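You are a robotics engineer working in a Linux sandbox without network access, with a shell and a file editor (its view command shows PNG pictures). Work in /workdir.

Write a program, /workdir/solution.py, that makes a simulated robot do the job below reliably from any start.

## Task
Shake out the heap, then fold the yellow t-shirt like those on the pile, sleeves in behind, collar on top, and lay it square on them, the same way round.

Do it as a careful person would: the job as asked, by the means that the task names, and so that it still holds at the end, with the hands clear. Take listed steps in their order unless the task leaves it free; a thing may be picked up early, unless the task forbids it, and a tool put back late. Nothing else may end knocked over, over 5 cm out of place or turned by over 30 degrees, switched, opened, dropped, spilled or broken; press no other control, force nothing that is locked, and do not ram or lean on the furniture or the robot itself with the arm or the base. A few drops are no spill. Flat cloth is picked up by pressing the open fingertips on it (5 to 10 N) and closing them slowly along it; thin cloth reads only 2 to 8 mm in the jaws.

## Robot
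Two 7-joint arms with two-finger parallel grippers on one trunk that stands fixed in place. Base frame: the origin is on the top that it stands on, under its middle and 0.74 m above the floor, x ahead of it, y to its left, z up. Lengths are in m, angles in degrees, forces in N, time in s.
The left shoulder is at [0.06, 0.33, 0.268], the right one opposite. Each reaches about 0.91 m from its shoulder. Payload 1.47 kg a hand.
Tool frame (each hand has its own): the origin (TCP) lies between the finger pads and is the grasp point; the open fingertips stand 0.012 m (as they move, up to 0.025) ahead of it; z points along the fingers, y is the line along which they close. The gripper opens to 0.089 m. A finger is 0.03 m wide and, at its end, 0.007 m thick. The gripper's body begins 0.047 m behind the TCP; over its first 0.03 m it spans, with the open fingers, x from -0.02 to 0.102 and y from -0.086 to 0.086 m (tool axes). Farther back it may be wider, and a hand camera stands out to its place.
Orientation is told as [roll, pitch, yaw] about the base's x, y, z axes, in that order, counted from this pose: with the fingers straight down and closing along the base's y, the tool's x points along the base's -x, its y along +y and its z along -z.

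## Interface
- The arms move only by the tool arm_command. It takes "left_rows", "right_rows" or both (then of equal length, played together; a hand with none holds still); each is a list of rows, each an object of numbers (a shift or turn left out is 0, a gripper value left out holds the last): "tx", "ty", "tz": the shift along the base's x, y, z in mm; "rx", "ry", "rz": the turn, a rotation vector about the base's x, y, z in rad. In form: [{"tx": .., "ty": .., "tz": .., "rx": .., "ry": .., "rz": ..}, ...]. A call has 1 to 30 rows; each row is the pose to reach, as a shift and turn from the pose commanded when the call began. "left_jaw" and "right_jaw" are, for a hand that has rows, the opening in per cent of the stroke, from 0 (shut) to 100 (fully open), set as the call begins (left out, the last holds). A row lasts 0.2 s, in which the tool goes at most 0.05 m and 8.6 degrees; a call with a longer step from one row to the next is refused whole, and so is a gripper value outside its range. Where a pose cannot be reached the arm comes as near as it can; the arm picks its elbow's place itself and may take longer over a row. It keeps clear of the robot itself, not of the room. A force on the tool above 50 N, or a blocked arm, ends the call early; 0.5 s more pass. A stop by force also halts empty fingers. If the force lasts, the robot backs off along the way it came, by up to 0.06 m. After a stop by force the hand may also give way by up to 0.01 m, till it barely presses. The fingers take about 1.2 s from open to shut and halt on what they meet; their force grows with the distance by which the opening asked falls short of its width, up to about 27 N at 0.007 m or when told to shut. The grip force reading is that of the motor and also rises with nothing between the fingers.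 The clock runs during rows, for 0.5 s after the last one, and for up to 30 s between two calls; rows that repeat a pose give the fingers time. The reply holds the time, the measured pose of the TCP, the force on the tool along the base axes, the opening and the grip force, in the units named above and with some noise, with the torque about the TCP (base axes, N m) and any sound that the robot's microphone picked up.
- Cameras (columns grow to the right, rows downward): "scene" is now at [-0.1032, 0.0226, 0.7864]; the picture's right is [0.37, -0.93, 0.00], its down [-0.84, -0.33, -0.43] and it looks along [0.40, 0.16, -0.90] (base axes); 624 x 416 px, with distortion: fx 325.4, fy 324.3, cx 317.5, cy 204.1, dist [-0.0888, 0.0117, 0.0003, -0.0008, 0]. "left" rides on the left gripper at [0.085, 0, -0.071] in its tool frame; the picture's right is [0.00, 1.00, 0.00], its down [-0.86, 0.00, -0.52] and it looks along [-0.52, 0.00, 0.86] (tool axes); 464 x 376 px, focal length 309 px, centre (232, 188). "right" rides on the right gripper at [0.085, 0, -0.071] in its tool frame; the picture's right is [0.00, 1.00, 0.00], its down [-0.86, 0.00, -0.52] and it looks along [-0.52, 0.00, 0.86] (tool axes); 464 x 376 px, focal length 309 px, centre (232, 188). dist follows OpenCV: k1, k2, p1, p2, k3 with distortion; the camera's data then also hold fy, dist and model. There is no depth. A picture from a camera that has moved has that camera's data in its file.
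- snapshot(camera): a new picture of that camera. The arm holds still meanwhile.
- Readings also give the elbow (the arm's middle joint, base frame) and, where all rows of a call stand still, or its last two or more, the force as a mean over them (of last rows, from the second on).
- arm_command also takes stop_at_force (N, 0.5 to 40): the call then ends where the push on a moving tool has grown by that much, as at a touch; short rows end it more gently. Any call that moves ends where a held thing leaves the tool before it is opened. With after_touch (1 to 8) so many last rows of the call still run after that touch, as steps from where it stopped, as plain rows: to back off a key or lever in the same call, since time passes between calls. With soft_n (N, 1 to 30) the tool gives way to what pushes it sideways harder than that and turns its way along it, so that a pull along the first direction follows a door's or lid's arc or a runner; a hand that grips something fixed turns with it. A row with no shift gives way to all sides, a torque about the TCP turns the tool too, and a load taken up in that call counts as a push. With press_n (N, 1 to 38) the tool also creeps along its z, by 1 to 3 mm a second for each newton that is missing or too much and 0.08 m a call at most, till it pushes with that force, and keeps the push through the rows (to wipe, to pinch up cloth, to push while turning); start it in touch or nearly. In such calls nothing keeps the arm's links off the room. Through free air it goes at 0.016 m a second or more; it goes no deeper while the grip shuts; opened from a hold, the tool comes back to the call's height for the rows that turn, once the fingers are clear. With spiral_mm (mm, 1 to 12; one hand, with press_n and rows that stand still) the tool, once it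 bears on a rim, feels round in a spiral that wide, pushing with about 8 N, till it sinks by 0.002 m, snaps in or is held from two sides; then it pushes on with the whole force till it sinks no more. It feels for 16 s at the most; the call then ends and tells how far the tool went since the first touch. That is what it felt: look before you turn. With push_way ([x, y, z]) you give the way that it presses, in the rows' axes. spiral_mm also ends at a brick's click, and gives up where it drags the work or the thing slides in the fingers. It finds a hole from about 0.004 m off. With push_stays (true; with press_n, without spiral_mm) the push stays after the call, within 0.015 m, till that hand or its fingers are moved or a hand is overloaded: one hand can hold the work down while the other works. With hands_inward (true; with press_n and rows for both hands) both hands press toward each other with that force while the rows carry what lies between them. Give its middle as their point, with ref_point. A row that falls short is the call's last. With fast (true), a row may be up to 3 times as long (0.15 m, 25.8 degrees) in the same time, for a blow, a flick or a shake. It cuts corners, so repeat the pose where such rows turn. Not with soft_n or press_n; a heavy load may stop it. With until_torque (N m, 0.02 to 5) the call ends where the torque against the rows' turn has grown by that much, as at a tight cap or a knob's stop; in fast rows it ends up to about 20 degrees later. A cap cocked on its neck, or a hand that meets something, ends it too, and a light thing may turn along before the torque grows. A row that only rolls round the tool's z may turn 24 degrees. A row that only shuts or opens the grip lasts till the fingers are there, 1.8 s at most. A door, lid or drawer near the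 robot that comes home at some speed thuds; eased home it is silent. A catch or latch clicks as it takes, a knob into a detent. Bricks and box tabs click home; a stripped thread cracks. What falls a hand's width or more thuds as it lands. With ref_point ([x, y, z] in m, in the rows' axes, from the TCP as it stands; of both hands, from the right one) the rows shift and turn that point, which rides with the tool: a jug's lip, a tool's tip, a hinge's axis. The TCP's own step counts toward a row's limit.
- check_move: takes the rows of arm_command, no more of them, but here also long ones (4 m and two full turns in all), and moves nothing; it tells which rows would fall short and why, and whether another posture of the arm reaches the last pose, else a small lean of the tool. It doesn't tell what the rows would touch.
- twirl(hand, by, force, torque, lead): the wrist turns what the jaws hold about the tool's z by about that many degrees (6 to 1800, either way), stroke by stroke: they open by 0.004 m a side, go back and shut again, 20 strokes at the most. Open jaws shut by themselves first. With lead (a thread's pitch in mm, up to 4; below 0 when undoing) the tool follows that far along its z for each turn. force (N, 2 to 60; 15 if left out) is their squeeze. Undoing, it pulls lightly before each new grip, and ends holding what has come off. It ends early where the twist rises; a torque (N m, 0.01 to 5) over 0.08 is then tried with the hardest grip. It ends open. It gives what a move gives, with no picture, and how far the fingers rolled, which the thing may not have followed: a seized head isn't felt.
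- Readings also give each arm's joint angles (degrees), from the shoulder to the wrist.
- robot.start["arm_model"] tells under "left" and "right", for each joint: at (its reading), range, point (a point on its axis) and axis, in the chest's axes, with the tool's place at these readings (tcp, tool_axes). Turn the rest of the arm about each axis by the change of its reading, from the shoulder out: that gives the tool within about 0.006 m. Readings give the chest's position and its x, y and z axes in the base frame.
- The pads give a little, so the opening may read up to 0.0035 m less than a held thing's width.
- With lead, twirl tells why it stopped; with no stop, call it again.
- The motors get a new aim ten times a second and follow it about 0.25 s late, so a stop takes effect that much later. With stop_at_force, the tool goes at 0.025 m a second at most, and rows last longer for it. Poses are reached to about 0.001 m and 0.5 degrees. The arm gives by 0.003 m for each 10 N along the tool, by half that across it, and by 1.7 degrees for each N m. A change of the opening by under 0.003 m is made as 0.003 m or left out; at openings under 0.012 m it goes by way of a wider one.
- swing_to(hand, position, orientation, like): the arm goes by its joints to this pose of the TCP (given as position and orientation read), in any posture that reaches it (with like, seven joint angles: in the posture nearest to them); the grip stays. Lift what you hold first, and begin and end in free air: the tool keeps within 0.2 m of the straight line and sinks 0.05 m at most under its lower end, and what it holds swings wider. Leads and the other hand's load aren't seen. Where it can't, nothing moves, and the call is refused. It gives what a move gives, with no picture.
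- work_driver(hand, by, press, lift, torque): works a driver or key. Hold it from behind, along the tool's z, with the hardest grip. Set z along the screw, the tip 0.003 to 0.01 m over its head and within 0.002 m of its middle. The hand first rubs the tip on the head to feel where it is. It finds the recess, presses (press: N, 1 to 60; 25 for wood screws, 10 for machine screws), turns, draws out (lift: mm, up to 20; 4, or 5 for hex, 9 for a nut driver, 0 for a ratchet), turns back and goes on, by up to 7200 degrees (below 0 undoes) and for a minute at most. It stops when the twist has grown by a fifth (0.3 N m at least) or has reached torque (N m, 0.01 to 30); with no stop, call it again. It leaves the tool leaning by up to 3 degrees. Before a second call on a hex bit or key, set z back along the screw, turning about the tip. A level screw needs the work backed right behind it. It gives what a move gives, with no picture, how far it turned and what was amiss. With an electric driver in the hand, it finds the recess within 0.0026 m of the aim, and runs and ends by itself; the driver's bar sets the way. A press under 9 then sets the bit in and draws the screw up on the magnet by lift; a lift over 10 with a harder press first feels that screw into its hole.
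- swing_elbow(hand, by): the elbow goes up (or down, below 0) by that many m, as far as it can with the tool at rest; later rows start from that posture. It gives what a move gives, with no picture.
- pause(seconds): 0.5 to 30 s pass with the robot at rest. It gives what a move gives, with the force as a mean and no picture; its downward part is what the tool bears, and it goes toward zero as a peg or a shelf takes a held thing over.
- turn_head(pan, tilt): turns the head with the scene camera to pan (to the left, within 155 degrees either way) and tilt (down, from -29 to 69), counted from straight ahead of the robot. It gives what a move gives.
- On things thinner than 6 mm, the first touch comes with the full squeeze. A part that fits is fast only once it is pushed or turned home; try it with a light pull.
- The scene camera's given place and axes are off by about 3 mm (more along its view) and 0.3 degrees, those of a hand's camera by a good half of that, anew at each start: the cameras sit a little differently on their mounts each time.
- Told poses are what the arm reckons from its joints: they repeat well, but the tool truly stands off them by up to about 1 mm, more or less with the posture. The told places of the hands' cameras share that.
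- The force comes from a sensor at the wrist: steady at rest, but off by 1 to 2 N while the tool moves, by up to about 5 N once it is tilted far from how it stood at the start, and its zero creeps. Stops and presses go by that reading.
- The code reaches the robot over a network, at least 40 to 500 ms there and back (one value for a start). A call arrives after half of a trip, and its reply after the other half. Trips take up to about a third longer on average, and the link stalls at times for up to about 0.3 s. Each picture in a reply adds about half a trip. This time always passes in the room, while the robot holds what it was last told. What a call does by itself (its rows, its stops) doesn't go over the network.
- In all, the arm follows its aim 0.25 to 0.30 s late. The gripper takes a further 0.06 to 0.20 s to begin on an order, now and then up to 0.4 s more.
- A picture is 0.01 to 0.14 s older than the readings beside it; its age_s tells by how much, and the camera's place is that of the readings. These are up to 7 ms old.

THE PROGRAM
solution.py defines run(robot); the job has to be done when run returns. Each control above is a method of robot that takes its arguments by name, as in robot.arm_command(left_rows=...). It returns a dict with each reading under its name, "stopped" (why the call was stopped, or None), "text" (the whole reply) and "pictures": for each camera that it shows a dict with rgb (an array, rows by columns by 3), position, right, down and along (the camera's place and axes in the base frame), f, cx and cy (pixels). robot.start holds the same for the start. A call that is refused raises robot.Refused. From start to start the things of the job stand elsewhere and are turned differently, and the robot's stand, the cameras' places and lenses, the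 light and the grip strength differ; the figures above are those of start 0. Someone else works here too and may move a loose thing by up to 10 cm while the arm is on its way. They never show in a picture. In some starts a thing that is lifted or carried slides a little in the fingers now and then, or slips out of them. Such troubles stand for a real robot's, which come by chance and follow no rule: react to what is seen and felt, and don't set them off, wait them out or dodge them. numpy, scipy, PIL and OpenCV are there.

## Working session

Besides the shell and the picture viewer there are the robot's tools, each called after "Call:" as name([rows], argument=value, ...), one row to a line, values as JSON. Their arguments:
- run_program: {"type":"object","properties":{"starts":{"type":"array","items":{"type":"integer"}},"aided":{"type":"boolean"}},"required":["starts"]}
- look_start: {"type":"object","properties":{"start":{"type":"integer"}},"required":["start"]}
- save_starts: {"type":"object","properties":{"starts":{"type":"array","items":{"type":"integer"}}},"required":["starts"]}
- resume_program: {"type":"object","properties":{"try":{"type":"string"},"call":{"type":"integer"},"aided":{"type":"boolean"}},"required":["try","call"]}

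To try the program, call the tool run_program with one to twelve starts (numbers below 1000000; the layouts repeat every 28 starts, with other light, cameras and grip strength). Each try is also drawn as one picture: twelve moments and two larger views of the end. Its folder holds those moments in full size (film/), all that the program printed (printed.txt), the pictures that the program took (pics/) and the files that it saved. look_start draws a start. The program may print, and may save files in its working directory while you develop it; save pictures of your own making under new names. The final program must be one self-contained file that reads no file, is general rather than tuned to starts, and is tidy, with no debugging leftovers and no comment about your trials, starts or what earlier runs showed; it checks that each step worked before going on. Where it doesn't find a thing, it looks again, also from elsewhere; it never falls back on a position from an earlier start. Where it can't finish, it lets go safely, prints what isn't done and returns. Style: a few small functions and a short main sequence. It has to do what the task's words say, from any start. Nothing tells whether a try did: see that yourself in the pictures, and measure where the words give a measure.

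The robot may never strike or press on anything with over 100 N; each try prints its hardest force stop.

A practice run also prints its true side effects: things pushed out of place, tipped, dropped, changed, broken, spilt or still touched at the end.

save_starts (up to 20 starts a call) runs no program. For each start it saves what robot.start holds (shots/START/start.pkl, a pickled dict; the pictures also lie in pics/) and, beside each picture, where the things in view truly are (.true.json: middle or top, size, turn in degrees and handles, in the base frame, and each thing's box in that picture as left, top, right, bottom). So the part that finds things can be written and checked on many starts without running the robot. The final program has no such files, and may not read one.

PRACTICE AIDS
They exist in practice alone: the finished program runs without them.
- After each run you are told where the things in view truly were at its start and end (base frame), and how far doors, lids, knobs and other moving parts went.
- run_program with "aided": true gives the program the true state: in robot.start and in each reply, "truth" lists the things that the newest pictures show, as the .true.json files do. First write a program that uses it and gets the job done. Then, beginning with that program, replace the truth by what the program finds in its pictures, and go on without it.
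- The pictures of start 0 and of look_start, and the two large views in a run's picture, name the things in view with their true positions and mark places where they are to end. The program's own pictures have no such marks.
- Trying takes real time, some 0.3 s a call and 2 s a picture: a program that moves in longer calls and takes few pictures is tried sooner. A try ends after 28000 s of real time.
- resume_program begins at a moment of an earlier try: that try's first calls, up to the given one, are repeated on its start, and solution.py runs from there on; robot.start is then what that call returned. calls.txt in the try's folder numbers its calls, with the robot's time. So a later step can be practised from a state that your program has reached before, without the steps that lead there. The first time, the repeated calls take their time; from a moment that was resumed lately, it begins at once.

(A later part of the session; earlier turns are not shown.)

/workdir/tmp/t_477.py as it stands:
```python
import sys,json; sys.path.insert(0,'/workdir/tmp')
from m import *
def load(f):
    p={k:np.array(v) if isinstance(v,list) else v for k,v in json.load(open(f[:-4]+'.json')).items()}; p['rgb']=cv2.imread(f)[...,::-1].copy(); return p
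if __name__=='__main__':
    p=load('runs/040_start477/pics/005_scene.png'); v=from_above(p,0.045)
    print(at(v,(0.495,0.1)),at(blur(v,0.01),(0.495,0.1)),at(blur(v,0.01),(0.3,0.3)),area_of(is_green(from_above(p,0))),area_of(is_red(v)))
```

Call:
run_program(starts=[495,500,501,502,503,504,505])

```text
start 495: the program ran to its end; ended at 263 s after 126 calls; force stops 0; side effects: none; picture: runs/042_start495/film.png
truly, at the start (base frame, m): yellow t-shirt middle [0.131, 0.019, 0.028], its own corners (two of the hem, then the upper outer ends) [[0.184, -0.021, 0.002], [0.189, 0.071, 0.002], [0.17, 0.107, 0.001], [0.143, -0.074, 0.001]], the middle of its top edge [0.046, 0.074, 0.002], 21% lying open; folded red t-shirt middle [0.361, 0.139, 0.039], turned 37.0 degrees; folded blue t-shirt middle [0.365, 0.156, 0.018], turned 35.0 degrees; bamboo board middle [0.359, 0.146, 0.004], turned 36.0 degrees
truly, at the end (base frame, m): yellow t-shirt middle [0.367, 0.139, 0.062], its own corners (two of the hem, then the upper outer ends) [[0.312, 0.199, 0.051], [0.342, 0.22, 0.055], [0.328, 0.151, 0.065], [0.381, 0.18, 0.05]], the middle of its top edge [0.299, 0.235, 0.05], 28% lying open
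Done: the shirt lies folded on the pile.

start 500: the program ran to its end; ended at 262 s after 128 calls; force stops 0; side effects: none; picture: runs/042_start500/film.png
truly, at the start (base frame, m): yellow t-shirt middle [0.315, 0.013, 0.028], its own corners (two of the hem, then the upper outer ends) [[0.354, -0.039, 0.002], [0.385, 0.048, 0.002], [0.377, 0.088, 0.001], [0.3, -0.079, 0.001]], the middle of its top edge [0.248, 0.09, 0.002], 21% lying open; folded red t-shirt middle [0.453, 0.214, 0.039], turned 45.0 degrees; folded blue t-shirt middle [0.452, 0.228, 0.018], turned 42.0 degrees; bamboo board middle [0.451, 0.221, 0.004], turned 43.0 degrees
truly, at the end (base frame, m): yellow t-shirt middle [0.455, 0.206, 0.062], its own corners (two of the hem, then the upper outer ends) [[0.354, 0.242, 0.06], [0.406, 0.249, 0.061], [0.408, 0.198, 0.055], [0.457, 0.244, 0.06]], the middle of its top edge [0.375, 0.291, 0.051], 28% lying open
Done: the shirt lies folded on the pile.

start 501: the program ran to its end; ended at 420 s after 210 calls; force stops 0; side effects: none; picture: runs/042_start501/film.png
truly, at the start (base frame, m): yellow t-shirt middle [0.187, 0.019, 0.028], its own corners (two of the hem, then the upper outer ends) [[0.23, -0.03, 0.002], [0.254, 0.058, 0.002], [0.243, 0.098, 0.001], [0.179, -0.074, 0.001]], the middle of its top edge [0.115, 0.092, 0.002], 20% lying open; folded red t-shirt middle [0.441, 0.168, 0.039], turned 71.0 degrees; folded blue t-shirt middle [0.436, 0.181, 0.018], turned 68.0 degrees; bamboo board middle [0.436, 0.174, 0.004], turned 70.0 degrees
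truly, at the end (base frame, m): yellow t-shirt middle [0.443, 0.168, 0.061], its own corners (two of the hem, then the upper outer ends) [[0.342, 0.17, 0.051], [0.366, 0.205, 0.051], [0.404, 0.144, 0.05], [0.434, 0.214, 0.059]], the middle of its top edge [0.335, 0.203, 0.05], 28% lying open
Done: the shirt lies folded on the pile.

start 502: the program ran to its end; ended at 269 s after 126 calls; force stops 0; side effects: none; picture: runs/042_start502/film.png
truly, at the start (base frame, m): yellow t-shirt middle [0.214, -0.011, 0.028], its own corners (two of the hem, then the upper outer ends) [[0.243, -0.069, 0.002], [0.288, 0.011, 0.002], [0.288, 0.051, 0.003], [0.183, -0.099, 0.001]], the middle of its top edge [0.161, 0.077, 0.002], 21% lying open; folded red t-shirt middle [0.355, 0.147, 0.039], turned 51.0 degrees; folded blue t-shirt middle [0.347, 0.159, 0.018], turned 49.0 degrees; bamboo board middle [0.352, 0.154, 0.004], turned 50.0 degrees
truly, at the end (base frame, m): yellow t-shirt middle [0.362, 0.139, 0.062], its own corners (two of the hem, then the upper outer ends) [[0.296, 0.189, 0.051], [0.344, 0.209, 0.055], [0.321, 0.123, 0.058], [0.358, 0.201, 0.051]], the middle of its top edge [0.269, 0.211, 0.051], 29% lying open
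Done: the shirt lies folded on the pile.

start 503: the program ran to its end; ended at 276 s after 127 calls; force stops 0; side effects: none; picture: runs/042_start503/film.png
truly, at the start (base frame, m): yellow t-shirt middle [0.413, -0.088, 0.028], its own corners (two of the hem, then the upper outer ends) [[0.464, -0.13, 0.002], [0.473, -0.038, 0.002], [0.456, -0.001, 0.001], [0.421, -0.181, 0.001]], the middle of its top edge [0.33, -0.029, 0.002], 20% lying open; folded red t-shirt middle [0.466, 0.262, 0.039], turned 66.0 degrees; folded blue t-shirt middle [0.461, 0.268, 0.018], turned 64.0 degrees; bamboo board middle [0.461, 0.268, 0.004], turned 65.0 degrees
truly, at the end (base frame, m): yellow t-shirt middle [0.47, 0.265, 0.061], its own corners (two of the hem, then the upper outer ends) [[0.381, 0.276, 0.06], [0.411, 0.318, 0.054], [0.42, 0.238, 0.05], [0.453, 0.302, 0.062]], the middle of its top edge [0.36, 0.306, 0.049], 29% lying open
Done: the shirt lies folded on the pile.

start 504: the program ran to its end; ended at 269 s after 127 calls; force stops 0; side effects: none; picture: runs/042_start504/film.png
truly, at the start (base frame, m): yellow t-shirt middle [0.213, 0.093, 0.028], its own corners (two of the hem, then the upper outer ends) [[0.227, 0.029, 0.002], [0.291, 0.095, 0.002], [0.3, 0.135, 0.001], [0.162, 0.015, 0.001]], the middle of its top edge [0.184, 0.19, 0.002], 20% lying open; folded red t-shirt middle [0.451, 0.178, 0.039], turned 49.0 degrees; folded blue t-shirt middle [0.446, 0.191, 0.018], turned 46.0 degrees; bamboo board middle [0.449, 0.185, 0.004], turned 48.0 degrees
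truly, at the end (base frame, m): yellow t-shirt middle [0.457, 0.177, 0.062], its own corners (two of the hem, then the upper outer ends) [[0.417, 0.233, 0.06], [0.438, 0.257, 0.062], [0.406, 0.17, 0.058], [0.461, 0.229, 0.051]], the middle of its top edge [0.363, 0.255, 0.047], 29% lying open
Done: the shirt lies folded on the pile.

start 505: the program ran to its end; ended at 267 s after 129 calls; force stops 0; side effects: none; picture: runs/042_start505/film.png
truly, at the start (base frame, m): yellow t-shirt middle [0.229, 0.05, 0.028], its own corners (two of the hem, then the upper outer ends) [[0.268, -0.002, 0.002], [0.298, 0.085, 0.002], [0.29, 0.125, 0.001], [0.214, -0.042, 0.001]], the middle of its top edge [0.162, 0.127, 0.002], 21% lying open; folded red t-shirt middle [0.495, 0.1, 0.039], turned 44.0 degrees; folded blue t-shirt middle [0.495, 0.114, 0.018], turned 41.0 degrees; bamboo board middle [0.493, 0.107, 0.004], turned 42.0 degrees
truly, at the end (base frame, m): yellow t-shirt middle [0.497, 0.099, 0.061], its own corners (two of the hem, then the upper outer ends) [[0.436, 0.156, 0.06], [0.464, 0.175, 0.051], [0.448, 0.111, 0.061], [0.507, 0.149, 0.051]], the middle of its top edge [0.416, 0.182, 0.049], 29% lying open
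Done: the shirt lies folded on the pile.
```

```bash
cd /workdir && python3 tmp/fpack.py '042*'
```

```text
042_start495 {'edges': 0.41, 'size': 0.26, 'cloth sticking out': 0.16, 'corners': 0.43, 'collar': 0.42, 'wrinkles': 0.55} size 0.229 x 0.187
042_start500 {'edges': 0.68, 'size': 0.69, 'cloth sticking out': 0.14, 'corners': 0.42, 'collar': 0.46, 'wrinkles': 0.56} size 0.228 x 0.178
042_start501 {'edges': 0.62, 'size': 0.38, 'cloth sticking out': 0.3, 'corners': 0.42, 'collar': 0.44, 'wrinkles': 0.53} size 0.223 x 0.190
042_start502 {'edges': 0.3, 'size': 0.34, 'cloth sticking out': 0.38, 'corners': 0.31, 'collar': 0.43, 'wrinkles': 0.56} size 0.232 x 0.189
042_start503 {'edges': 0.59, 'size': 0.32, 'cloth sticking out': 0.2, 'corners': 0.37, 'collar': 0.44, 'wrinkles': 0.53} size 0.231 x 0.190
042_start504 {'edges': 0.56, 'size': 0.63, 'cloth sticking out': 0.2, 'corners': 0.47, 'collar': 0.44, 'wrinkles': 0.52} size 0.233 x 0.180
042_start505 {'edges': 0.41, 'size': 0.48, 'cloth sticking out': 0.17, 'corners': 0.28, 'collar': 0.43, 'wrinkles': 0.45} size 0.232 x 0.186
```

View /workdir/tmp/a.png

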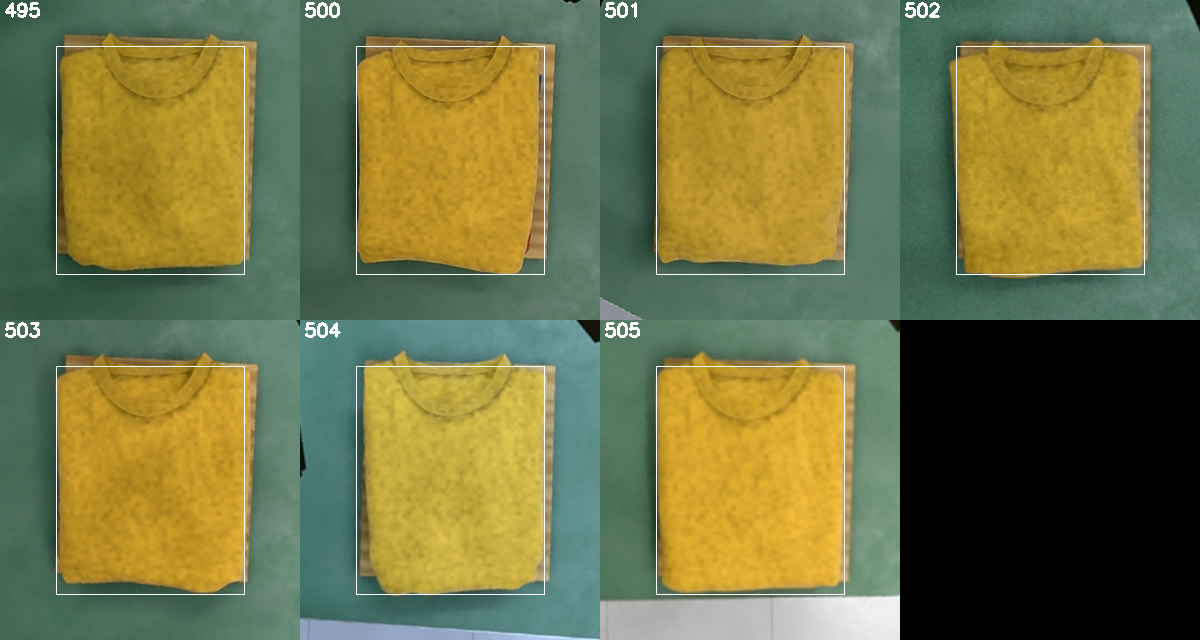

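View /workdir/runs/042_start501/film.png

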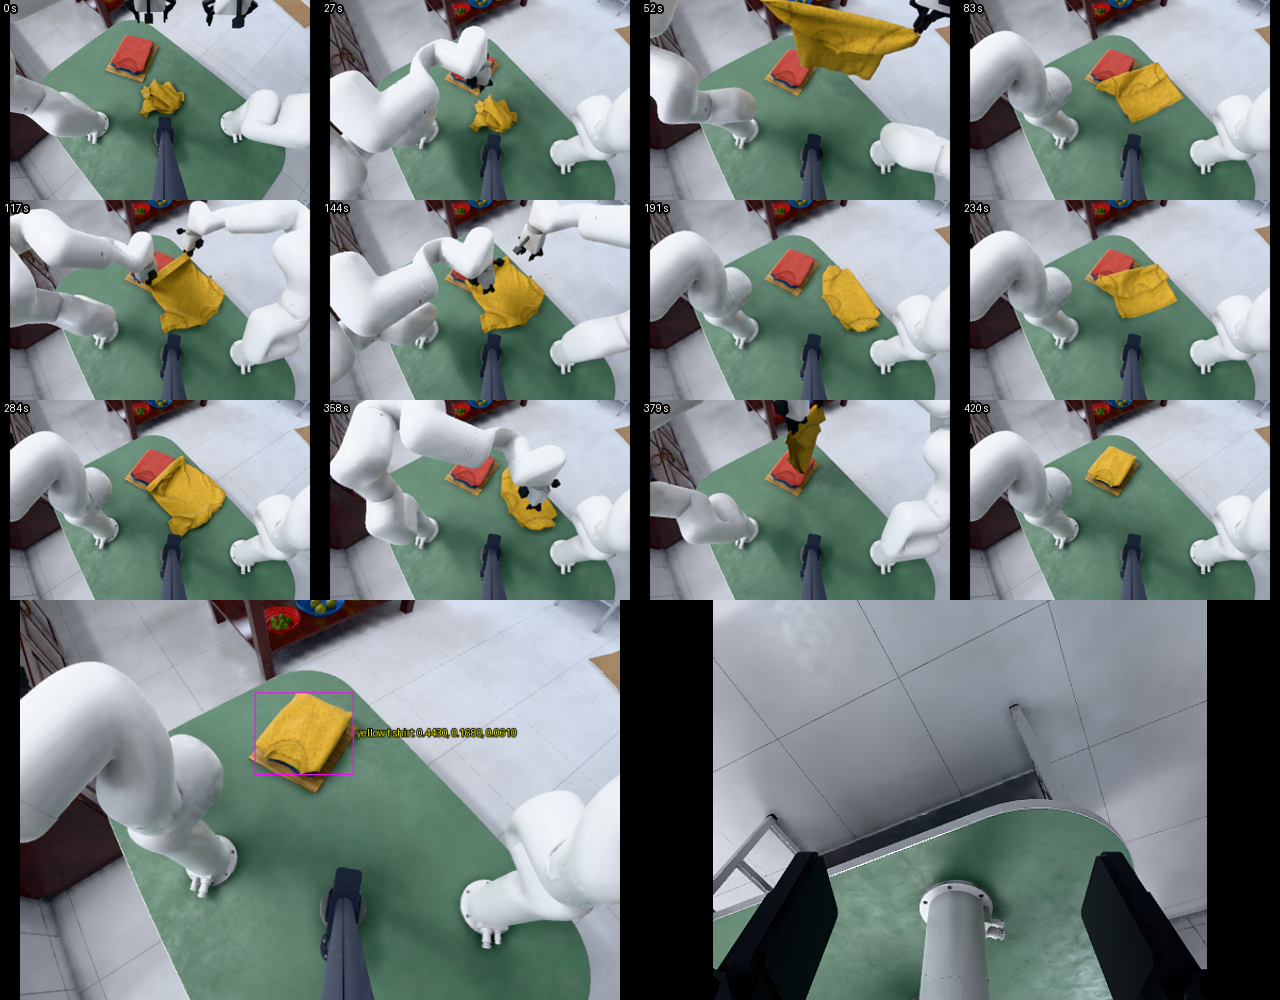

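```bash
cd /workdir && cmp solution.py tmp/solution_v10.py && echo same-as-tested; grep -nE "open\(|pickle|truth|import os|TODO|debug|trial|start [0-9]" solution.py; grep -n "#" solution.py | grep -v "# ---" | cut -c1-140; grep -n "print(" solution.py
```

```text
same-as-tested
22:TIP = 0.024                     # fingertips ahead of the TCP
23:CAMERA = np.array([0.085, 0, -0.071 - TIP])     # hand camera from the fingertips, tool axes
25:HOVER = 0.16                    # fingertip height that clears everything on the table
26:HOLDS = 30                      # the most that the job may take
27:STAGE = np.array([0.33, 0.0])   # where the shirt is shaken
28:HIGH = 0.5                      # fingertip height at which the shirt hangs clear of the pile
30:WIDTH, AREA = 0.32, 0.148       # the shirt, spread flat
33:SEAM_TO_FOLD = 0.16             # from the bottom of the collar's seam to the fold across
34:CREASE = 0.087                  # from the shirt's middle to a side crease
35:WAY_OVER_PILE = [               # of the held crease: across the pile, height above it, twist
688:# Where the corners last held lie, whether they are taken for the sleeves, and how often in a row they were the hem's.
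1058:            print("Trying again:", problem)
1077:        print("Done: the shirt lies folded on the pile.")
1080:        print("Not done:", problem)
```

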